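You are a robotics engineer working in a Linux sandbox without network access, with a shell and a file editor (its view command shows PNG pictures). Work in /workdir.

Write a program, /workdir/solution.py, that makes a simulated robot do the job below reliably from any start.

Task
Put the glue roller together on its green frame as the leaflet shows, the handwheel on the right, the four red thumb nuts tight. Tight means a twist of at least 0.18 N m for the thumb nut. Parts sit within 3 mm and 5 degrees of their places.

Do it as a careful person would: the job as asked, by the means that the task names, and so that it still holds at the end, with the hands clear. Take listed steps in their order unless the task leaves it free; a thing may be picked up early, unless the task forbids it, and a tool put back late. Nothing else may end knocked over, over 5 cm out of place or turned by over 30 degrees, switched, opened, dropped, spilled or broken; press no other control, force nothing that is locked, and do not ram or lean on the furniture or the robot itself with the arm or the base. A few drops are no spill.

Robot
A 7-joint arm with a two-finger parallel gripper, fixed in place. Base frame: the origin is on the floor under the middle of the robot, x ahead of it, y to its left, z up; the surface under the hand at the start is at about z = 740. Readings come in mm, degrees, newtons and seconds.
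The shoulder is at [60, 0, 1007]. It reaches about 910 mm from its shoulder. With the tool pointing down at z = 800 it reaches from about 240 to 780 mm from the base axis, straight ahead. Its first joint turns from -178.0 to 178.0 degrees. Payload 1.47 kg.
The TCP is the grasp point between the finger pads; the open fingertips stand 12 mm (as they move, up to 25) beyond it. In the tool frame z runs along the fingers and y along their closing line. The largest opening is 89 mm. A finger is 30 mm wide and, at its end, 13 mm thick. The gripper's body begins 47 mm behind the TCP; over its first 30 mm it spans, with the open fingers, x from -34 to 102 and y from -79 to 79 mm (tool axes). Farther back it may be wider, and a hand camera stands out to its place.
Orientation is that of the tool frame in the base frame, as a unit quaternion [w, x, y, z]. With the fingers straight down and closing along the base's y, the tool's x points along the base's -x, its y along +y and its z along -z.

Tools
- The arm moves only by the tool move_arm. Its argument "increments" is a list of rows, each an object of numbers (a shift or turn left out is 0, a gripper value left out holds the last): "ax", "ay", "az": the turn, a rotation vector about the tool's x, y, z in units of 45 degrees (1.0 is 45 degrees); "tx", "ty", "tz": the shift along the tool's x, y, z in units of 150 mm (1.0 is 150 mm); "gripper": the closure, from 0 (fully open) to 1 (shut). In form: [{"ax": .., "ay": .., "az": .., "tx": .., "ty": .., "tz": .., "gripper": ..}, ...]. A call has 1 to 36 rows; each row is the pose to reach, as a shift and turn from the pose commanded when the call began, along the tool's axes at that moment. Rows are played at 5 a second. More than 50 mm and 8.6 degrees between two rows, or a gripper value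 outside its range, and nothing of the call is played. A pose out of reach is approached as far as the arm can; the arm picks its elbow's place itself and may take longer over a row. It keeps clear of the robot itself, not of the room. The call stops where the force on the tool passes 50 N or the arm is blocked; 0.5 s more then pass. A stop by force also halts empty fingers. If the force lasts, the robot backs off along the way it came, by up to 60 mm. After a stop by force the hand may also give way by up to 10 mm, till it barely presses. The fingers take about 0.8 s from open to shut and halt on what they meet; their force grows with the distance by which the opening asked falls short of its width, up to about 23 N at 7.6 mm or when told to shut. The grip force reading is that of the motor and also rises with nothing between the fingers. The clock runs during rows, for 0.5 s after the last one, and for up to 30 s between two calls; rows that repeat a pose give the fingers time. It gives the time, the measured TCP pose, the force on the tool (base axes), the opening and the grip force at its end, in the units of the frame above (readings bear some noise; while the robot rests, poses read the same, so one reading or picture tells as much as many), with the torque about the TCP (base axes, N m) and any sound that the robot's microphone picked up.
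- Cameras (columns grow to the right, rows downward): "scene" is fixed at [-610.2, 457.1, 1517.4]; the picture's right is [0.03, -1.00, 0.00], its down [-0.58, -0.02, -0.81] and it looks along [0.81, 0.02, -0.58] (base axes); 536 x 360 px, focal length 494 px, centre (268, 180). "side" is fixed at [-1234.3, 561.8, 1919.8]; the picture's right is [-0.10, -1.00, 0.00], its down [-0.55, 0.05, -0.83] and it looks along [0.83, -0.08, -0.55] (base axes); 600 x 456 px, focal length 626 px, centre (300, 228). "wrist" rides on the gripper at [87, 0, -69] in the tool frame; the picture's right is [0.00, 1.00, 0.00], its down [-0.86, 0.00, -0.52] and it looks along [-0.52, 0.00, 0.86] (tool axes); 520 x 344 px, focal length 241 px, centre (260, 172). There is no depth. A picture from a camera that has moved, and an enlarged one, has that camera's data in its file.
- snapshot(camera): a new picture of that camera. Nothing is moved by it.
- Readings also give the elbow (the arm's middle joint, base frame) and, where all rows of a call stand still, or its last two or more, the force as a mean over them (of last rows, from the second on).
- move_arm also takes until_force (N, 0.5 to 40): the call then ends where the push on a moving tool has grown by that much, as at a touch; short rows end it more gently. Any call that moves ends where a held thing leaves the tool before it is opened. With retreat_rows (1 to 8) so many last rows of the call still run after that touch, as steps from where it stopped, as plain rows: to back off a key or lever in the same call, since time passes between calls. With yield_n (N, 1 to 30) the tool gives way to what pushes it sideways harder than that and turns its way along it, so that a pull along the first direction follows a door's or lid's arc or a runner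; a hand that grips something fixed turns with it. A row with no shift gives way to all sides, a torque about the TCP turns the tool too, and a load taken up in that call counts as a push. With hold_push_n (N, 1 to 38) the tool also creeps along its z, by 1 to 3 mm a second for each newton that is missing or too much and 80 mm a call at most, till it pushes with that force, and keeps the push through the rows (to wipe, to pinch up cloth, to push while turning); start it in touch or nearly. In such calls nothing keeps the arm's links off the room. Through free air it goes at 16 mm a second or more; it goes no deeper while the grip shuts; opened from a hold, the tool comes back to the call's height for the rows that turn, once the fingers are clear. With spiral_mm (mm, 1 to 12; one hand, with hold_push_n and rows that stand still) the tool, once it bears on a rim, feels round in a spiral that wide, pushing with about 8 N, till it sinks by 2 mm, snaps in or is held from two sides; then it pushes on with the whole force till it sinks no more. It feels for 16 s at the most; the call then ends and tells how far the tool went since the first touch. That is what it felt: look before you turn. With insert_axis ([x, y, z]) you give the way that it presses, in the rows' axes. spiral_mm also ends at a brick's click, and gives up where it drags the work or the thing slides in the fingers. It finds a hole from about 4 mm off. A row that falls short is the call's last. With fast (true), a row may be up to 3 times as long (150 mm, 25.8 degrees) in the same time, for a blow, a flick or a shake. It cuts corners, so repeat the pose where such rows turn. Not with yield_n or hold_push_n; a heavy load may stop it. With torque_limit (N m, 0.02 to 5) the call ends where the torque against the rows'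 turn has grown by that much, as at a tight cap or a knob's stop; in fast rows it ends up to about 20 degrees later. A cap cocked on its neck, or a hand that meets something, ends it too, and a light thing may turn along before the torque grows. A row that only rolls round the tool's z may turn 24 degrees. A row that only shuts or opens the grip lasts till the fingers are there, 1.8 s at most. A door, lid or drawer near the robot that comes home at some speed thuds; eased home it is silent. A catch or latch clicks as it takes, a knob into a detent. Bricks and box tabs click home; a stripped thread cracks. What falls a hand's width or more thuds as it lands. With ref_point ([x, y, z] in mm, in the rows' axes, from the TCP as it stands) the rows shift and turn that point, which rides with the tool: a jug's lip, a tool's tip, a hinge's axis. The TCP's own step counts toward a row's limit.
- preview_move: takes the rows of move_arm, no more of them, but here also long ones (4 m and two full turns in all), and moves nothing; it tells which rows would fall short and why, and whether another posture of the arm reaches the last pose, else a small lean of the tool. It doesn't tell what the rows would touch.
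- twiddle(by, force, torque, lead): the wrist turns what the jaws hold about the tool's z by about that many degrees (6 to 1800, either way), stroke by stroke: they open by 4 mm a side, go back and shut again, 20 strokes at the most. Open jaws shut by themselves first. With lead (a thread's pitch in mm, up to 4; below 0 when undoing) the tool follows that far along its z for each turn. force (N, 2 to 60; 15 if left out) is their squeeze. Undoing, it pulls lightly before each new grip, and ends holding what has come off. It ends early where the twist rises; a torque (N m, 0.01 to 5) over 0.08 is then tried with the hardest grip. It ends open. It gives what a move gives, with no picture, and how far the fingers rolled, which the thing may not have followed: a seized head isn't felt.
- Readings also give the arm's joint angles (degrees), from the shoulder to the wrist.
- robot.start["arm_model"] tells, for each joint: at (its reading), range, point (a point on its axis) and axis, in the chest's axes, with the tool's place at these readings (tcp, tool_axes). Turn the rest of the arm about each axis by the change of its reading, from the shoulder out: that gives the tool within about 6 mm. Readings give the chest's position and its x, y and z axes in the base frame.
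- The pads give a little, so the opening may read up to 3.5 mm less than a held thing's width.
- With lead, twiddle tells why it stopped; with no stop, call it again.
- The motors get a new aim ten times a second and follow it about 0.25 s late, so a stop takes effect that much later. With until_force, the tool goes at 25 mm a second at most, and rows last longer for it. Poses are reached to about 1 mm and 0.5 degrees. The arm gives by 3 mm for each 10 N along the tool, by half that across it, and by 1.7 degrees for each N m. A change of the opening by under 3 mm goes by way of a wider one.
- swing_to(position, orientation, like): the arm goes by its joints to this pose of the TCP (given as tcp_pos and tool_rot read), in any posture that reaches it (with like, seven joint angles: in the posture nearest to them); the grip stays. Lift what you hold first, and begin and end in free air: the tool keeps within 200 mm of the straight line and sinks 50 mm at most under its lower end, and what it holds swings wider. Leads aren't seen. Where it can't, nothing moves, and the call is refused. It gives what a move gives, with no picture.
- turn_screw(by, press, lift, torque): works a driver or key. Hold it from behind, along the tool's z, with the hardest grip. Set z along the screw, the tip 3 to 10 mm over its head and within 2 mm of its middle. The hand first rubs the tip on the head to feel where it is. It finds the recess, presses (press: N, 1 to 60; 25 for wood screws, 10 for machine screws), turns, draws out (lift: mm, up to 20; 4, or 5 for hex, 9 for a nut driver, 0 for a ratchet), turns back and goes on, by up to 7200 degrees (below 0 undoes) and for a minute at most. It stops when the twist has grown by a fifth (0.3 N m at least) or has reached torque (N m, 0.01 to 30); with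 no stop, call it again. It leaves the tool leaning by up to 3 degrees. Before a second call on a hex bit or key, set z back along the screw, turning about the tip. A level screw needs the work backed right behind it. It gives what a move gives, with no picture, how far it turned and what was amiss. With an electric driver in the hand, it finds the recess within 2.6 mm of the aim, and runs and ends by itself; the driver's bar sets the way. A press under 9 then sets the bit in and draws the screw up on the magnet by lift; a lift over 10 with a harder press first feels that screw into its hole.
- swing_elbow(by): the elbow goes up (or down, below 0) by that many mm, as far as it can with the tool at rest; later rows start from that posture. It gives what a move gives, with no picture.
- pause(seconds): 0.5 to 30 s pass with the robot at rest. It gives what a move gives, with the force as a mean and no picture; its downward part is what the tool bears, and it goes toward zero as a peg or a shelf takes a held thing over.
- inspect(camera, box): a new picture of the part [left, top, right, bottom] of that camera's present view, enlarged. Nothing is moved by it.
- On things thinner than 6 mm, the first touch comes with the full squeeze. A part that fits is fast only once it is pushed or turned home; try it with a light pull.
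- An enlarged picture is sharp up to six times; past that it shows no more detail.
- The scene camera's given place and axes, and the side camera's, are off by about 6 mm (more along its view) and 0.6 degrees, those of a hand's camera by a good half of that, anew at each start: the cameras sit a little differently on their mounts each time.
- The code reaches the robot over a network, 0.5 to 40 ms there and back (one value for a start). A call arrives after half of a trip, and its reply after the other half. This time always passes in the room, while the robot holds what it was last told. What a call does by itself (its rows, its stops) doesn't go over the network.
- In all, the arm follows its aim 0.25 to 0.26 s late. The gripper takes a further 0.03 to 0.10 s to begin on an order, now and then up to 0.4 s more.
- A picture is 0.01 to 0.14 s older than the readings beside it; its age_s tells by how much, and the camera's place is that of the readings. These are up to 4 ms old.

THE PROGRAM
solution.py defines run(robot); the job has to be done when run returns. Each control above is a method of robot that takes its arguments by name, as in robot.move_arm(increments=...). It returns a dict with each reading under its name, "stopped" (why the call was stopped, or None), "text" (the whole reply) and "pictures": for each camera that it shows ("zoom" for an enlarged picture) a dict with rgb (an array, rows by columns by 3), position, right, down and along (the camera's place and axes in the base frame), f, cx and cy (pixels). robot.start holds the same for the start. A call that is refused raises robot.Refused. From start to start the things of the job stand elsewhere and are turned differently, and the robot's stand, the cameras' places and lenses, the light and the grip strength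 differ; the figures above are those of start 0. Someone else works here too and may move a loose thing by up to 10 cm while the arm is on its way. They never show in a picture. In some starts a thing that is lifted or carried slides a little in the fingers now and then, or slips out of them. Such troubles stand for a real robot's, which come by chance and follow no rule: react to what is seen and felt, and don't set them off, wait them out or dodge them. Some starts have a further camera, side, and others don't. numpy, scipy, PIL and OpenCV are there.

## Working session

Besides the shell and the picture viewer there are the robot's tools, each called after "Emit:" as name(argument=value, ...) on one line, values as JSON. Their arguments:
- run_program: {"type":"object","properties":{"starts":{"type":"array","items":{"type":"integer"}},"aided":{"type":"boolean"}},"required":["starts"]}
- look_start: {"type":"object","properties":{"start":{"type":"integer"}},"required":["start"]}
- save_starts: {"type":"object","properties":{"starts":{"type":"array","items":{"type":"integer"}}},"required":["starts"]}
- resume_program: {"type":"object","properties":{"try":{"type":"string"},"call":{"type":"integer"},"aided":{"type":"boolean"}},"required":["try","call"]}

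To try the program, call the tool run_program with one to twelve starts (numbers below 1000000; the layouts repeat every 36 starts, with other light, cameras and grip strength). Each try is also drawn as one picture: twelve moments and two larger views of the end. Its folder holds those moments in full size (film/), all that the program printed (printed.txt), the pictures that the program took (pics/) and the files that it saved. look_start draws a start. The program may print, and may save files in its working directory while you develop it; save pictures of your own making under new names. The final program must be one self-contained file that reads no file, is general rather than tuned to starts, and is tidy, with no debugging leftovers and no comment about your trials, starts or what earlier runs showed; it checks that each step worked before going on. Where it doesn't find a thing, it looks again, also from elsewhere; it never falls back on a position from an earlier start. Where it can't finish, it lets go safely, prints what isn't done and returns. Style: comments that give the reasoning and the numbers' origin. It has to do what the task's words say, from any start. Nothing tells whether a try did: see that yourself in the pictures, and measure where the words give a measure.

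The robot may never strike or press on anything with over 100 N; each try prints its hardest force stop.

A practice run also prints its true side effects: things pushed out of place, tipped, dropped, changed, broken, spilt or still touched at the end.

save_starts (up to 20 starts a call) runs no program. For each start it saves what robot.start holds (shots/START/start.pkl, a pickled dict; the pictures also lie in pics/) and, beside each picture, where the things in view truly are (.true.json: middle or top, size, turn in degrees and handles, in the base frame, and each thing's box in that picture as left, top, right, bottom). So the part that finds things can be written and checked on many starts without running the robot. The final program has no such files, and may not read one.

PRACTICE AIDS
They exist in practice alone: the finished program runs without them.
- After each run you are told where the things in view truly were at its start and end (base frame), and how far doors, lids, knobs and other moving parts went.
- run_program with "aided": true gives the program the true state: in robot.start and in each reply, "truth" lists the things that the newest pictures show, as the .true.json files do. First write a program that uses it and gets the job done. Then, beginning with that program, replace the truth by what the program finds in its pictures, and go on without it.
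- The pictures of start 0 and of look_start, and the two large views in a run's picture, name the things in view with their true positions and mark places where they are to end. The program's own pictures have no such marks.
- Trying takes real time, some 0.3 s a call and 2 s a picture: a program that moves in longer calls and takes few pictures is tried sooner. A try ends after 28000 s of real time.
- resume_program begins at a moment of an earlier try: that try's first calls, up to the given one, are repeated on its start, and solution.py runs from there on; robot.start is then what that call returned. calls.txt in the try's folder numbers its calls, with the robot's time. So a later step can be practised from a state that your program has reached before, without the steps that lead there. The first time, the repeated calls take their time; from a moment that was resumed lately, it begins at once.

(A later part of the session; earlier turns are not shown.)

```bash
cd /workdir && cat src/50_world.py src/60_hand.py
```

```text
# ---------------------------------------------------------------- room to move

CRUISE = 200  # height of the lowest point on the way across: 30 over the studs
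BENCH_GRID = np.stack(np.meshgrid(np.arange(-900., 900, 4), np.arange(-400., 500, 4), 0), -1)[:, :, 0]


class Thing:
    def __init__(self, kind, T):
        self.kind, self.T = kind, T
        self.examined = False  # measured from close by since it last moved
        self.aside = False     # put down in a free place
        self.home = False      # seen on its seat
        self.failed = []       # grips that did not work on it

    @property
    def body(self):
        return self.kind.shape, self.T

    @property
    def middle(self):
        return place(self.T, self.kind.shape.middle)

    @property
    def skin(self):
        return place(self.T, self.kind.shape.skin)


def crossing(boxes, points, way):
    """How far along `way` the boxes can be shifted and still hold one of the
    points; 0 if they meet none from where they are on."""
    way = np.where(np.abs(way) < 1e-4, 1e-4, way)
    q = np.ascontiguousarray((points / way).T, np.float32)
    ends = np.sort(boxes / way[:, None], axis=2).astype(np.float32)
    enter = reduce(np.maximum, [q[k] - ends[:, k, 1:] for k in range(3)])
    leave = reduce(np.minimum, [q[k] - ends[:, k, :1] for k in range(3)])
    return leave[enter < leave].max(initial=0)


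class Space:
    """Obstacles: points on things, the bench top, and walls (normal, offset)."""
    CORNERS = np.array(list(itertools.product((0, 1), repeat=3)))

    def __init__(self, points, level, walls):
        self.points, self.level, self.walls = np.asfortranarray(points), level, walls

    def near(self, spot, radius=300):
        return Space(self.points[norm(self.points[:, :2] - spot[:2], axis=1) < radius], self.level, self.walls)

    def distance_to_line(self, a, b):
        """From the nearest of the points that stand high enough to matter."""
        points = self.points[self.points[:, 2] > min(a[2], b[2]) - FOREARM_ROOM] - a
        share = np.clip(points @ (b - a) / norm(b - a) ** 2, 0, 1)
        return norm(points - share[:, None] * (b - a), axis=1).min(initial=np.inf)

    def lift_needed(self, boxes, T, margin):
        """How far the boxes, posed at T, must be raised to be free there and above."""
        corners = place(T, boxes[:, [0, 1, 2], self.CORNERS].reshape(-1, 3))
        if any((corners @ normal).max() > offset - 2 * margin for normal, offset in self.walls):
            return np.inf
        low, high = corners.min(0), corners.max(0)
        x, y, z = self.points.T
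        reach = 2 * margin
        under = (x > low[0] - reach) & (x < high[0] + reach) & (y > low[1] - reach) & (y < high[1] + reach)
        points = (self.points[under & (z > low[2] - reach)] - T[:3, 3]) @ T[:3, :3]
        return max(self.level + 1 - low[2], crossing(boxes + [-margin, margin], points, T[2, :3]))

    def free(self, boxes, T, margin):
        return self.lift_needed(boxes, T, margin) <= 0


class World:
    """Where everything is believed to be."""

    def __init__(self, frame):
        self.frame = frame
        self.things = []
        self.clutter = np.zeros((0, 3))  # points on whatever else stands on the bench
        self.walls = []
        self.top = None                  # the bench top's x and y ranges, in the frame's axes
        self.leaflet = np.full(BENCH_GRID.shape[1], 1e4)  # the y of its foot at each x of the grid

    @property
    def level(self):
        return self.frame.T[2, 3]

    def bodies(self, *but):
        return [t.body for t in [self.frame] + self.things if t not in but]

    def loose(self, *but):
        return [t for t in self.things if t.kind.handles and not t.home and t not in but]

    def lacks(self, kind):
        return kind.count - sum(t.kind is kind for t in self.things)

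    def on_top(self, spots, inset=0):
        """Which of these places (x, y) lie on the bench top and not behind the leaflet's foot."""
        local = (spots[:, :2] - self.frame.T[:2, 3]) @ self.frame.T[:2, :2]
        before = local[:, 1] < np.interp(local[:, 0], BENCH_GRID[0, :, 0], self.leaflet) - inset
        return before & ((local > self.top[:, 0] + inset) & (local < self.top[:, 1] - inset)).all(1)

    def clashes(self, new):
        """Whether a supposed thing would take much the same room as a known one."""
        def within(a, b):
            shape, points = b.kind.shape, place(inv(b.T), a.skin)
            if not b.kind.handles:
                return (shape.distance(points) < -1).mean()
            return ((points > shape.low - 1) & (points < shape.high + 1)).all(1).mean() * bool(a.kind.handles)

        return any(max(within(new, t), within(t, new)) > .2 for t in [self.frame] + self.things
                   if norm(t.middle - new.middle) < t.kind.radius + new.kind.radius + 60)

    def space(self, *but):
        points = [t.skin for t in [self.frame] + self.things if t not in but]
        return Space(np.vstack(points + [self.clutter]), self.level, self.walls)

    def over(self, kind, T, *but):
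        """Loose things that reach over a thing lying at T, or into its place."""
        back, found = inv(T), []
        for other in self.loose(*but):
            if norm((other.middle - T[:3, 3])[:2]) < kind.radius + other.kind.radius + 40:
                points = place(back, other.skin - 2 * UP)  # less 2 mm for what merely touches
                if kind.shape.hides(place(back, T[:3, 3] - 1e4 * UP), points).sum() > 2:
                    found.append(other)
        return found


# ---------------------------------------------------------------- grips

class Grip:
    """The tool's pose in a thing's axes, the width held, and what speaks against it."""

    def __init__(self, T, width, cost):
        self.T, self.width, self.cost = T, width, cost


@lru_cache(None)
def grips(kind):
    """All ways to lay the pads on the kind's handles. A good one has much of
    the pad on the face, with the thing's weight hanging right under it."""
    found = []
    for handle, width, half, (low, high) in kind.handles:
        face = np.array([(u, 0, z) for u in np.linspace(-half, half, 2 * int(half) + 1)
                         for z in np.linspace(low, high, int(high - low) + 1)])
        face, tip = place(handle, face), tip_depth(width)
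        for flip, tilt in itertools.product((0, 180), range(0, 360, 10)):
            R = handle @ spin(2, flip) @ spin(1, tilt) @ DOWN
            local, centre = place(inv(R), face), place(inv(R), kind.centre)
            x, z = local[:, 0], local[:, 2]
            shifts = [s for s in range(-70, 71, 5 if half < 20 else 7) if x.min() - 9 < centre[0] + s < x.max() + 9]
            for shift, bite in itertools.product(shifts, (3.5, 4.8, 7, 10, 14, 19, 26)):
                under = np.abs(x - centre[0] - shift) <= 15
                depth = z[under].min() + bite
                touch = under & (z <= depth - .5)
                if touch.sum() < 12 or depth > z[under].max() + 15:
                    continue
                area = touch.sum() * (bite if low == high else 1)
                lever = norm([x[touch].mean() - centre[0], shift / 2, centre[1]])
                cost = 60 / np.sqrt(area) + 12 / bite + lever / (4 + np.hypot(x[touch].std(), z[touch].std()))
                found.append(Grip(R @ pose((centre[0] + shift, 0, depth - tip)), width, cost))
    return found, np.array([g.T for g in found]), np.array([g.cost for g in found])


def posture_costs(arm, tools):
    """Upright and untwisted suits the arm best; past 62 degrees of lean the wrist would meet the bench."""
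    lean = np.degrees(np.arccos(np.clip(-tools[:, 2, 2], -1, 1)))
    fine = lean < 62
    fine[fine] = arm.reaches(tools[fine]) & arm.reaches(raised(tools[fine], LIFT_OFF))
    costs = np.full(len(tools), np.inf)
    costs[fine] = lean[fine] / 15 + (arm.posture(tools[fine])[1] / 120) ** 2
    return costs


class Plan:
    """Take a thing by this grip with the fingers `play` wider a side, and
    bring it to the goal."""

    def __init__(self, thing, grip, play, goal, cost):
        self.thing, self.grip, self.play, self.goal, self.cost = thing, grip, play, goal, cost


RELEASE_PLAY = 3.5  # the pads give by up to 1.75 a side; as much again frees the thing
LIFT_OFF = 85       # straight up by this much clears a standing spacer


def plan_move(arm, thing, goals, space, step=None):
    """The best grip that has room at the thing and at one of the goals, or None."""
    kind, fall = thing.kind, step.fall if step else 0
    options, tools, costs = grips(kind)
    costs = costs + posture_costs(arm, thing.T @ tools)
    for T in thing.failed:
        costs += 8 * ((norm(tools[:, :3, 3] - T[:3, 3], axis=1) < 15) & (np.abs(tools[:, :3, 1] @ T[:3, 1]) > .8))
    if step:  # held by one wall, a thing droops too much to be fitted
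        costs[np.abs((tools[:, :3, 1] * tools[:, :3, 3]).sum(1)) > 20] = np.inf
    if step and kind is NUT:  # the tool's z has to be the thread's axis
        costs[(tools[:, 2, 2] > -.999) | (norm(tools[:, :2, 3], axis=1) > .1)] = np.inf
    costs = np.array([costs + posture_costs(arm, goal @ tools) for goal in goals])
    here, there = space.near(thing.T[:3, 3]), [space.near(goal[:3, 3]) for goal in goals]

    @lru_cache(None)
    def room_to_take(i):
        grip, T = options[i], thing.T @ options[i].T
        slant = int(abs(T[2, 1]) * 8)  # fingers that close at a slant still rise straight up
        room = None, np.inf
        if not arm.clears(T, space):
            return room
        for play, margin, cost in ((2, 1, 9), (3.5, 2, 3), (5, 3.5, 1), (8, 6, 0)):
            if not here.free(hand_boxes(grip.width, play + slant), T, margin) or crossing(
                    hand_boxes(grip.width + 2 * play) + [-1, 1], place(inv(grip.T), kind.shape.skin), -UP):
                break
            room = play + slant, cost
        return room

    best, least = None, np.inf
    for k in np.argsort(costs, axis=None):
        g, i = divmod(k, len(options))
        if costs[g, i] >= least:
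            break
        play, cost = room_to_take(i)
        if costs[g, i] + cost < least:
            grip = options[i]
            short = there[g].lift_needed(hand_boxes(grip.width, RELEASE_PLAY), goals[g] @ grip.T, 1.5)
            cost += costs[g, i] + (short > 0) + short / 4
            if short <= fall and cost < least and arm.clears(raised(goals[g], short) @ grip.T, space):
                best, least = Plan(thing, grip, play, goals[g], cost), cost
    return best


def free_places(arm, world, thing, sideways=False):
    """For each of the best places to put a thing down, the poses it may have there:
    on bare bench, with room round it and within easy reach. A roller needs a cradle."""
    kind = thing.kind
    if REST_UNDER.get(kind) is CRADLE:
        cradles = [raised(t.T, kind.rests[0]) for t in world.things if t.kind is CRADLE]
        return [[T, T @ spin(2, 180)] for T in cradles if not world.over(kind, T)]
    spots = place(world.frame.T, BENCH_GRID[::4, ::4].reshape(-1, 3))
    spots = spots[world.on_top(spots) & (norm(spots - world.frame.T[:3, 3], axis=1) < 550)]
    postures = ([P for P in kind.postures(True) if abs(P[2, 2]) < .5] if sideways
                else [S for S in kind.symmetries if S[0, 0] > .99])
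    turns = [world.frame.T @ spin(2, heading) @ P for P in postures for heading in range(0, 360, 30)]
    obstacles = cKDTree(np.unique(np.round(world.space().points[:, :2] / 4), axis=0) * 4)
    skin, room = kind.shape.skin[::len(kind.shape.skin) // 60 + 1], []
    for T in turns:
        T[:2, 3] -= world.frame.T[:2, 3]
        footprints = (spots[:, None] + place(T, skin)).reshape(-1, 3)[:, :2]
        gaps = [obstacles.query(footprints)[0]] + [offset - 50 - footprints @ n[:2] for n, offset in world.walls]
        room.append((np.min(gaps, axis=0) * world.on_top(footprints, 20)).reshape(len(spots), -1).min(1))
    room = np.array(room).T
    stretch = arm.posture(np.array([tool_pose(p + LIFT_OFF * UP, 0) for p in spots]))[0]
    merit = np.minimum(room.max(1), 80) - 400 * np.maximum(np.abs(stretch - .65) - .2, 0)
    best = []
    for i in np.argsort(norm(spots - thing.middle, axis=1) / 40 - merit):
        if room[i].max() > 10 and len(best) < 6 and all(norm(spots[i] - spots[k]) > 50 for k in best):
            best.append(i)
    return [[pose((*spots[i, :2], 0)) @ T for T, r in zip(turns, room[i]) if r > max(10, .6 * room[i].max())]
            for i in best]


def plans_aside(arm, world, thing):
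    """Moves to a free place that leave the thing upright or, failing that
    for one that lies upside down, on its side."""
    space = world.space(thing)
    for sideways in (False, True)[:1 + (thing.T[2, 2] < -.5)]:
        for goals in free_places(arm, world, thing, sideways):
            if plan := plan_move(arm, thing, goals, space):
                yield plan


def plan_step(arm, world, step):
    """The next move toward a step: its part to the seat if that can be done
    at once, else whatever is in the way, or the part itself, to a free place.
    Returns the plan and whether it ends on the seat."""
    kind, seat = step.kind, world.frame.T @ pose(step.seat)
    parts = sorted((t for t in world.loose() if t.kind is kind), key=lambda t: (not t.examined, -abs(t.T[2, 2])))
    covers = {t: world.over(kind, t.T, t) + world.over(kind, seat, t) for t in parts}
    bare = [t for t in parts if not covers[t]]

    def to_seat(thing, *without):
        return plan_move(arm, thing, [seat @ S for S in kind.symmetries], world.space(thing, *without), step)

    def gap(other):
        return min(kind.shape.distance(place(inv(T), other.skin)).min() for T in [seat] + [t.T for t in bare])

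    for thing in bare:
        if plan := to_seat(thing):
            return plan, True
    for thing in bare:  # a fresh grip in a free place may do
        for plan in plans_aside(arm, world, thing):
            if abs(plan.goal[2, 2]) < .5 or to_seat(Thing(kind, plan.goal), thing):
                return plan, False
    # The hand needs about 130 mm round a thing. First try what alone is in its way.
    near = sorted((t for t in world.loose() if gap(t) < 130 and not t.aside), key=gap)
    culprits = (other for other in near if any(other is not t and to_seat(t, other) for t in bare))
    for thing in itertools.chain(*covers.values(), culprits, near):
        for plan in plans_aside(arm, world, thing):
            return plan, False
    raise Trouble(f"there is no room to take hold of the {kind.name} and seat it")


# ---------------------------------------------------------------- the leaflet's steps

class Step:
    """One part and its seat in the frame's axes.
    entry: the height of the part's origin at which it first meets a guide
    fall: how far it may slide down its guide by itself, where the hand can't follow"""

    def __init__(self, kind, seat, entry, fall=0):
        self.kind, self.seat, self.fall = kind, np.array(seat, float), fall
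        self.rise = entry - seat[2]

    def goal_for(self, thing, world):
        """Of the seat's poses that look alike, the one turned most as the thing is."""
        goals = [world.frame.T @ pose(self.seat) @ S for S in self.kind.symmetries]
        return min(goals, key=lambda goal: norm(turn_of(inv(goal) @ thing.T)))

    def is_over_seat(self, thing, world):
        """Whether a thing is on this seat or in the guides that lead to it."""
        goal = self.goal_for(thing, world)
        x, y, z = (thing.T - goal)[:3, 3]
        return np.hypot(x, y) < 5 and z < self.rise + 12 and norm(turn_of(inv(goal) @ thing.T)) < 25


def both_sides(kind, z, entry, fall=0):
    return [Step(kind, (85 * a, 0, z), entry, fall) for a in SIDES]


STEPS = (both_sides(BRASS, 29, 144, 44) + [Step(TROUGH, (0, 0, 12), 17)]
         + [Step(STEEL, (0, 0, 49), 54)]
         + [Step(FEED, (0, -80, 66), 72), Step(WIPER, (0, 28.5, 46), 67, 10)]
         + both_sides(SPACER, 49, 144) + [Step(RUBBER, (0, 0, 123), 128)]
         + both_sides(BLACK, 123, 144, 4) + both_sides(BRIDGE, 144.7, 169)
         + [Step(NUT, (85 * a, 33 * b, 153.7), 169) for a, b in ((-1, -1), (-1, 1), (1, -1), (1, 1))])
# ---------------------------------------------------------------- travelling and looking

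class Hand:
    """The gripper with its camera: gets about among the things and looks at them."""

    def __init__(self, robot):
        self.robot, self.arm = robot, Arm(robot)
        self.world = None
        self.held, self.hold = None, None  # the thing in the fingers, and its pose in the tool's axes
        self.mount, self.balance = np.eye(4), None

    def boxes(self):
        boxes = hand_boxes(round(self.arm.gap))
        if self.held is None:
            return boxes
        corners = place(self.hold, self.held.kind.shape.corners)
        return np.vstack([boxes, [np.c_[corners.min(0), corners.max(0)]]])

    def way_out(self, T, space):
        """From T straight up as far as need be or the arm reaches, then in
        toward the robot until there is room to turn at cruising height."""
        arm, boxes = self.arm, self.boxes()
        lowest = place(T, boxes[:, [0, 1, 2], Space.CORNERS].reshape(-1, 3))[:, 2].min()
        rise = max(self.world.level + CRUISE - lowest, 0)
        up = raised(T, max([z for z in np.linspace(0, rise, 20) if arm.reaches(raised(T, z))], default=0))
        aloft = raised(T, rise)
        inward = (arm.shoulder - T[:3, 3]) * [1, 1, 0]
        turning = np.array([spans(125, 125, (lowest - T[2, 3], 300))])
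        for _ in range(20):
            if arm.posture(aloft)[0] < .97 and space.free(turning, pose(aloft[:3, 3]), 5):
                break
            aloft = pose(15 * inward / norm(inward)) @ aloft
        return [up, aloft]

    def travel(self, goal):
        """To a pose that is free from above: directly if the way is clear, else over the top."""
        arm, space = self.arm, self.world.space(self.held)
        direct = all(arm.posture(T)[0] < .985 and space.free(self.boxes(), T, 10) for T in arm.line(goal, 15, 8))
        route = [] if direct else self.way_out(arm.aim, space) + self.way_out(goal, space)[::-1]
        for T in route + [goal]:
            if not np.allclose(T, arm.aim, atol=.02):
                arm.go(T)
                if T[2, 3] > self.world.level + CRUISE:
                    arm.raise_elbow()

    def open_wide(self):
        if self.arm.closure and self.held is None:
            self.arm.fingers(OPENING)

    def shoot(self, points, zoom=None):
        """A picture by the hand's camera, centred on the points and enlarged to hold them."""
        size = np.array([520, 344])
        q = place(inv(self.arm.at @ CAMERA), np.atleast_2d(points))
        uv = np.clip(q[:, :2] / np.maximum(q[:, 2:], 20) * FOCAL + size / 2, 0, size)
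        zoom = zoom or np.clip((size / (np.ptp(uv, axis=0) + 30)).min(), 1, 5)
        half = size / 2 / zoom
        at = np.clip((uv.min(0) + uv.max(0)) / 2, half, size - half)
        reply = self.robot.inspect(camera="wrist", box=[float(v) for v in (*at - half, *at + half)])
        fingers = fingers_shape(round(self.arm.gap)), self.arm.at
        view = View(reply["pictures"]["zoom"], self.mount, fingers, self.balance)
        self.balance = view.balance
        return view

    def stations(self, target, elevation, distance, above_centre=12):
        """Reachable tool poses, all round, whose camera sees the target from
        that elevation; a little above the picture's centre is clear of the fingers."""
        found = []
        for heading in range(0, 360, 15):
            T = tool_pose((0, 0, 0), heading, (0, elevation - above_centre - 58.8, 0))
            camera = T @ CAMERA @ spin(0, above_centre)
            T[:3, 3] = target - camera[:3, 2] * distance - camera[:3, 3]
            if self.arm.reaches(T):
                found.append(T)
        return found

    def look_at(self, points, elevation, but=None, unlike=()):
        """Goes where most of these points show, from another side than the
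        views `unlike`, and takes an enlarged picture."""
        world, target = self.world, (points.min(0) + points.max(0)) / 2
        space, others = world.space(self.held), world.bodies(but, self.held)
        sample = points[::len(points) // 30 + 1]
        nearest = 170 + .8 * norm(np.ptp(points, axis=0))

        def merit(T):
            eye = (T @ CAMERA)[:3, 3]
            ray = (eye - target) / norm(eye - target)
            hidden = np.zeros(len(sample), bool)
            for shape, P in others:
                if norm((P[:3, 3] - target)[:2]) < 280:
                    hidden |= shape.hides(place(inv(P), eye), place(inv(P), sample))
            alike = max([ray @ (v.eye - target) / norm(v.eye - target) for v in unlike], default=0)
            twist = self.arm.posture(T)[1]
            effort = abs(twist - self.arm.reply["joint angles"][6]) / 1500 + (twist / 400) ** 2
            return -3 * hidden.mean() - 2 * max(alike - .8, 0) - effort - norm(eye - target) / 1500

        for lower in (0, 15, 30):
            found = [T for distance in (nearest, nearest + 70, nearest + 160)
                     for T in self.stations(target, elevation - lower, distance)
                     if space.free(hand_boxes(0, OPENING / 2), T, 15)]
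            if found:
                self.travel(max(found, key=merit))
                self.open_wide()
                return self.shoot(np.vstack([points + d for d in 12 * np.vstack([np.eye(3), -np.eye(3)])]))
        raise Trouble("the camera can get to no place from which to look")
```

```bash
cd /workdir && cat src/65_survey.py
```

```text
# ---------------------------------------------------------------- finding things

BENCH_LEVEL = 740    # about; the frame's fit gives the true height
SCAN_HEIGHT = 450    # of the camera: the fingertips then pass 40 over the leaflet
SCAN_STEP = 133      # a third of an enlarged picture, so each place is seen from several sides
LEAFLET_SLOPE, LEAFLET_HEIGHT = 3.3, 295  # it leans back by 17 degrees
GONE, FOUND, GOOD = .25, .55, .8  # agreement with the pictures: true things reach 0.8 to 0.95


def best_of(scored):
    return max(scored, key=lambda pair: pair[0], default=(0, None))


def green_spot(view):
    """The score and place of the greenest patch with bench about it, within reach."""
    rgb = cv2.GaussianBlur(view.rgb, (0, 0), .8)
    spots = view.on_level(np.dstack(np.meshgrid(*map(np.arange, view.size))), BENCH_LEVEL + 50)
    reach = np.abs(norm(spots[..., :2], axis=2) - 620) < 330
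    size = 70 * view.f / norm(view.eye - (400, 0, BENCH_LEVEL))
    green = colour_share(rgb, "green") * ramp(rgb.mean(-1), 105, 85) * reach
    score = cv2.GaussianBlur(green, (0, 0), size) * np.minimum(
        cv2.GaussianBlur(colour_share(rgb, "bench"), (0, 0), 2 * size), .3)
    best = np.unravel_index(score.argmax(), score.shape)
    return score[best], spots[best] - 50 * UP


def refine(kind, T, views, others, tilted=False):
    """The pose near T that fits the pictures best, and its agreement with them.
    A middling fit may have caught on a neighbour's edge, so it is tried from beside
    too. The thing keeps its height and tilt, unless freeing them fits better."""
    shape = kind.shape
    views = [v for v in views if v.shows(place(T, [*shape.corners, shape.middle])).any()]

    def attempt(start, spread):
        reaches = (12, 12, 10, 8, 8, 6) * (spread is TUMBLED) + (6, 4, 3, 2, 1.5, 1, 1)
        P = fit(shape, start, views, reaches, spread, others)
        return (agreement(kind, P, views, others) or 0) - .03 * (spread is TUMBLED), P

    tries = [attempt(T, STANDING)]
    for shift in ((0, 6, 0), (0, -6, 0), (6, 0, 0), (-6, 0, 0)):
        if .4 < best_of(tries)[0] < GOOD:
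            tries.append(attempt(T @ pose(shift), STANDING))
    flat = best_of(tries)[1]
    for dz, roll in ((0, 0), (-8, 0), (5, 18), (5, -18)) if tilted else ():
        if best_of(tries)[0] < GOOD or not dz:
            tries.append(attempt(raised(flat, dz) @ spin(0, roll), TUMBLED))
    return best_of(tries)


def candidates(world, kind, views, tumbled):
    """The best fits of a kind to pictures from above, as (agreement, thing)."""
    others, found = world.bodies(), []
    known = [view.silhouettes(others) for view in views]
    for rest in kind.postures(tumbled):
        likely = [g for view, mask in zip(views, known)
                  for g in guesses(kind, rest, view, world.level, world.on_top, mask)]
        tried = []
        for _, T in sorted(likely, key=lambda g: -g[0]):
            guess = Thing(kind, T)
            good = [t.middle for match, t in found if match > GOOD]
            if len(good) >= world.lacks(kind) or len(tried) >= 2 * world.lacks(kind) + 4:
                break
            # A place gets up to three tries, from the guesses of different pictures.
            if sum(norm(guess.middle - m) < 20 for m in tried + 3 * good) < 3 and not world.clashes(guess):
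                tried.append(guess.middle)
                fits = [refine(kind, start, views, others, tumbled or kind is FEED)
                        for start in (T, T @ spin(2, 180))[:1 + (kind is STEEL)]]
                match, P = best_of(fits)
                found.append((match, Thing(kind, P)))
    return found


def search(world, views, tumbled=()):
    """Adds the things that the world lacks and these pictures show; the kinds in
    `tumbled` may lie on any side. Large things go first, so that small ones
    aren't seen in their details."""
    for group in ([RUBBER, STEEL, TROUGH, FEED, WIPER], [BRIDGE, SPACER], [BRASS, BLACK, NUT]):
        found = [f for kind in group if world.lacks(kind) for f in candidates(world, kind, views, kind in tumbled)]
        for match, thing in sorted(found, key=lambda f: -f[0]):
            thing.match = match
            if match > FOUND and world.lacks(thing.kind) and not world.clashes(thing):
                world.things.append(thing)


def add_rests(world, views):
    """A wooden rest is mostly hidden by its parts, but it must be right under them."""
    for kind, rest in REST_UNDER.items():
        lying = [t.T for t in world.loose() if t.kind is kind and t.T[2, 3] > world.level + kind.rests[0] - 3]
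        if lying:
            T = pose((*np.mean(lying, axis=0)[:2, 3], world.level), (0, 0, bearing(lying[0][:, 0])))
            world.things.append(Thing(rest, T))
    match, rest = best_of(candidates(world, FEED_REST, views, False))
    if match > FOUND:
        world.things.append(rest)


class Surveyor(Hand):
    """Builds up the world from pictures and keeps it up to date."""

    def survey(self):
        self.find_frame()
        views = self.scan()
        self.map_leaflet()
        if self.calibrate() < .55:
            raise Trouble("the green frame does not match its pictures")
        for view in views:
            view.T = view.given @ self.mount
        self.bench[:] = False
        self.map_bench(views)
        self.map_leaflet()
        search(self.world, views)
        add_rests(self.world, views)

    def overhead(self, spot, heading):
        """The pose that has the camera over the spot and looking down, shifted
        in or out as far as the arm needs to be at ease; None if that takes too much."""
        T = tool_pose((0, 0, 0), heading, (0, 28, 0))
        T[:3, 3] = spot + SCAN_HEIGHT * UP - (T @ CAMERA)[:3, 3]
        inward = (self.arm.shoulder - spot) * [1, 1, 0]
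        for d in sorted(range(-200, 260, 20), key=abs):
            shifted = pose(inward / norm(inward) * d) @ T
            stretch, _, behind = self.arm.posture(shifted)
            if self.arm.reaches(shifted) and stretch < .96 and behind < ELBOW_ROOM - 40:
                return shifted
        return None

    def find_frame(self):
        arm = self.arm
        arm.go(raised(arm.aim, max(0, BENCH_LEVEL + 360 - arm.aim[2, 3])))
        for _ in range(3):
            cameras = [name for name in self.robot.start["pictures"] if name != "wrist"]
            spots = [green_spot(View(self.robot.snapshot(camera=name)["pictures"][name])) for name in cameras]
            for score, spot in sorted(spots, key=lambda s: -s[0]):
                station = self.overhead(spot, bearing(arm.shoulder - spot))
                if score < .03 or station is None:
                    continue
                arm.go(station)
                view = self.shoot(spot, 1)
                for _, T in guesses(FRAME, np.eye(4), view, BENCH_LEVEL, lambda p: norm(p - spot[:2], axis=1) < 300,
                                    view.silhouettes([])):
                    match, T = refine(FRAME, T, [view], ())
                    if match > .3:
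                        self.world = World(Thing(FRAME, T))
                        self.bench = np.zeros(BENCH_GRID.shape[:2], bool)
                        self.map_bench([view])
                        return
            # The arm itself may hide the frame: draw it in toward its base and look again.
            inward = pose((arm.shoulder - arm.aim[:3, 3]) * [.25, .25, 0]) @ arm.aim
            if arm.reaches(inward):
                arm.go(inward)
        raise Trouble("the green frame is nowhere to be seen")

    def map_bench(self, views):
        """Marks where the bench's blue shows; its extent gives the top's edges."""
        world = self.world
        cells = place(world.frame.T, BENCH_GRID)
        for view in views:
            uv = view.project(cells)
            self.bench |= ((uv > 0) & (uv < view.size - 1)).all(-1) & (colour_share(view.sample(uv), "bench") > .5)
        solid = cv2.morphologyEx(self.bench.astype(np.uint8), cv2.MORPH_OPEN, np.ones((3, 3)))
        columns, rows = solid.sum(0), solid.sum(1)
        xs, ys = BENCH_GRID[0, columns > columns.max() / 4, 0], BENCH_GRID[rows > rows.max() / 4, 0, 1]
        world.top = np.array([[xs.min(), xs.max()], [ys.min(), ys.max()]])
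        # The bench may stand against a wall at its back and ends, 25 mm off.
        F = world.frame.T
        world.walls = [(sign * F[:3, axis], sign * (F[:3, axis] @ F[:3, 3] + world.top[axis, end]) + 22)
                       for axis, end, sign in ((0, 0, -1), (0, 1, 1), (1, 1, 1))]

    def scan(self, around=0, extent=np.inf):
        """Pictures of the bench from above, both ways from that x of the frame's."""
        world, views = self.world, []
        F = world.frame.T
        for way in SIDES:
            for x in itertools.count(around + SCAN_STEP * (way > 0), way * SCAN_STEP):
                (left, right), (near, far) = world.top
                if abs(x - around) > extent or not left < x + way * 20 < right:
                    break
                x = np.clip(x, left + 120, right - 120)
                station = self.overhead(place(F, (x, .65 * near + .35 * far, 0)), bearing(-F[:3, 1]))
                if station is None:
                    break
                self.travel(station)
                self.open_wide()
                pair = [self.shoot(place(F, (x, near + share * (far - near), 0)), 2.2) for share in (.24, .78)]
                self.map_bench(pair)
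                views += pair
        return views

    def map_leaflet(self):
        """The leaflet is what covers a long stretch of the bench's back."""
        xs, ys = BENCH_GRID[0, :, 0], BENCH_GRID[:, 0, 1]
        (left, right), (_, far) = self.world.top
        rows = np.flatnonzero(ys < far - 8)[::-1]
        front = median_filter(ys[rows][self.bench[rows].argmax(0)], 31)
        covered = binary_opening((front < far - 50) & (xs > left) & (xs < right), np.ones(40))
        self.world.leaflet = np.where(covered, front, 1e4)
        self.world.clutter = place(self.world.frame.T, np.reshape(
            [(x, y + z / LEAFLET_SLOPE, z) for x, y in zip(xs[covered], front[covered])
             for z in [*range(0, LEAFLET_HEIGHT, 6), LEAFLET_HEIGHT]], (-1, 3)))

    def calibrate(self):
        """Fits the frame, and with it the camera's true seat on the hand, to
        views from several sides. Views from near and far tell a shift of the
        camera from a turn. Returns how well the frame agrees with them."""
        frame, views = self.world.frame, []
        toward = bearing(self.arm.shoulder - frame.middle)
        whole, left, right = (0, -15, 70), (-85, 0, 144), (85, 0, 144)
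        for shots in ([(whole, 0, 85, 330), (whole, -115, 55, 330), (whole, 0, 58, 330), (whole, 115, 55, 330)],
                      [(right, 115, 60, 190), (left, 115, 60, 190), (left, -70, 60, 190), (right, -70, 60, 190)]):
            for target, side, elevation, distance in shots:
                target = place(frame.T, target)
                options = [T for T in self.stations(target, elevation, distance, 0)
                           if self.world.space().free(self.boxes(), T, 15)]
                if options:
                    self.travel(min(options, key=lambda T: abs(wrap(heading_and_lean(T)[0] - toward - side))))
                    views.append(self.shoot(target, 1.5))
            frame.T, self.mount = fit(FRAME.shape, frame.T, views, (8, 6, 5, 4, 3, 2, 2, 1.5, 1, 1),
                                      (20, 20, 10, .05, .05, 20), mount=self.mount)
        return agreement(FRAME, frame.T, views) or 0

    def check_around(self, target):
        """Looks whether the loose things round one are still where they were."""
        world, view = self.world, self.shoot(target.middle, 1)
        gone = []
        for thing in world.loose(target):
            others = world.bodies(thing)
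            if norm((thing.middle - target.middle)[:2]) < 200 and view.shows(thing.skin, others).mean() > .6:
                shape = thing.kind.shape
                seen = fit(shape, thing.T, [view], (3, 2), (2, 2, .1, .1, .1, 2), others)
                match = agreement(thing.kind, seen, [view], others)
                if match is not None and match < GONE:
                    note('gone', thing.kind.name, match); keep(view, [thing.body], 'gone', others)
                    gone.append(thing)
        if gone:
            raise Lost(gone, f"the {gone[0].kind.name} is no longer where it was seen")

    def examine(self, thing):
        """Measures where a thing lies from close by, from above and at a slant."""
        world, kind, others = self.world, thing.kind, self.world.bodies(thing)
        views = [self.look_at(thing.skin, 85, thing)]
        views.append(self.look_at(thing.skin, 58, thing, views))
        tries = [refine(kind, thing.T, views, others, tilted=True)]
        if tries[0][0] < .92 and kind.radius < 25:  # a small part looks much alike on any side
            known = views[0].silhouettes(others)
            for rest in kind.postures() + kind.postures(tumbled=True):
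                for _, T in guesses(kind, rest, views[0], world.level,
                                    lambda spots: norm(spots - thing.middle[:2], axis=1) < 20, known, most=1):
                    about = pose(place(T, kind.shape.middle))
                    tries += [refine(kind, P, views, others) for P in (T, about @ spin(2, 180) @ inv(about) @ T)]
        match, T = best_of(tries)
        note('examined', thing.kind.name, d6(inv(thing.T) @ T), match, len(tries), d6(inv(world.frame.T) @ T)); keep(views[1], [(thing.kind.shape, T)], 'examine', others)
        if match < FOUND:
            raise Lost([thing], f"the {thing.kind.name} is not where it was seen")
        thing.T = T
        thing.T, thing.examined = raised(T, max(world.level - thing.skin[:, 2].min(), 0)), True
        if thing.kind is FEED:  # small parts may peep out from under it
            search(world, views[:1])

    def find(self, kinds, near):
        """Looks for things of these kinds round a spot, then all over the bench;
        each time first for standing ones, then for ones that have tumbled."""
        world, x = self.world, place(inv(self.world.frame.T), near)[0]
        allowed = {kind: world.lacks(kind) - n for kind, n in Counter(kinds).items()}
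        for extent in (SCAN_STEP + 1, np.inf):
            views = self.scan(x, extent)
            for tumbled in ((), kinds):
                search(world, views, tumbled)
                if all(world.lacks(kind) <= n for kind, n in allowed.items()):
                    return
```

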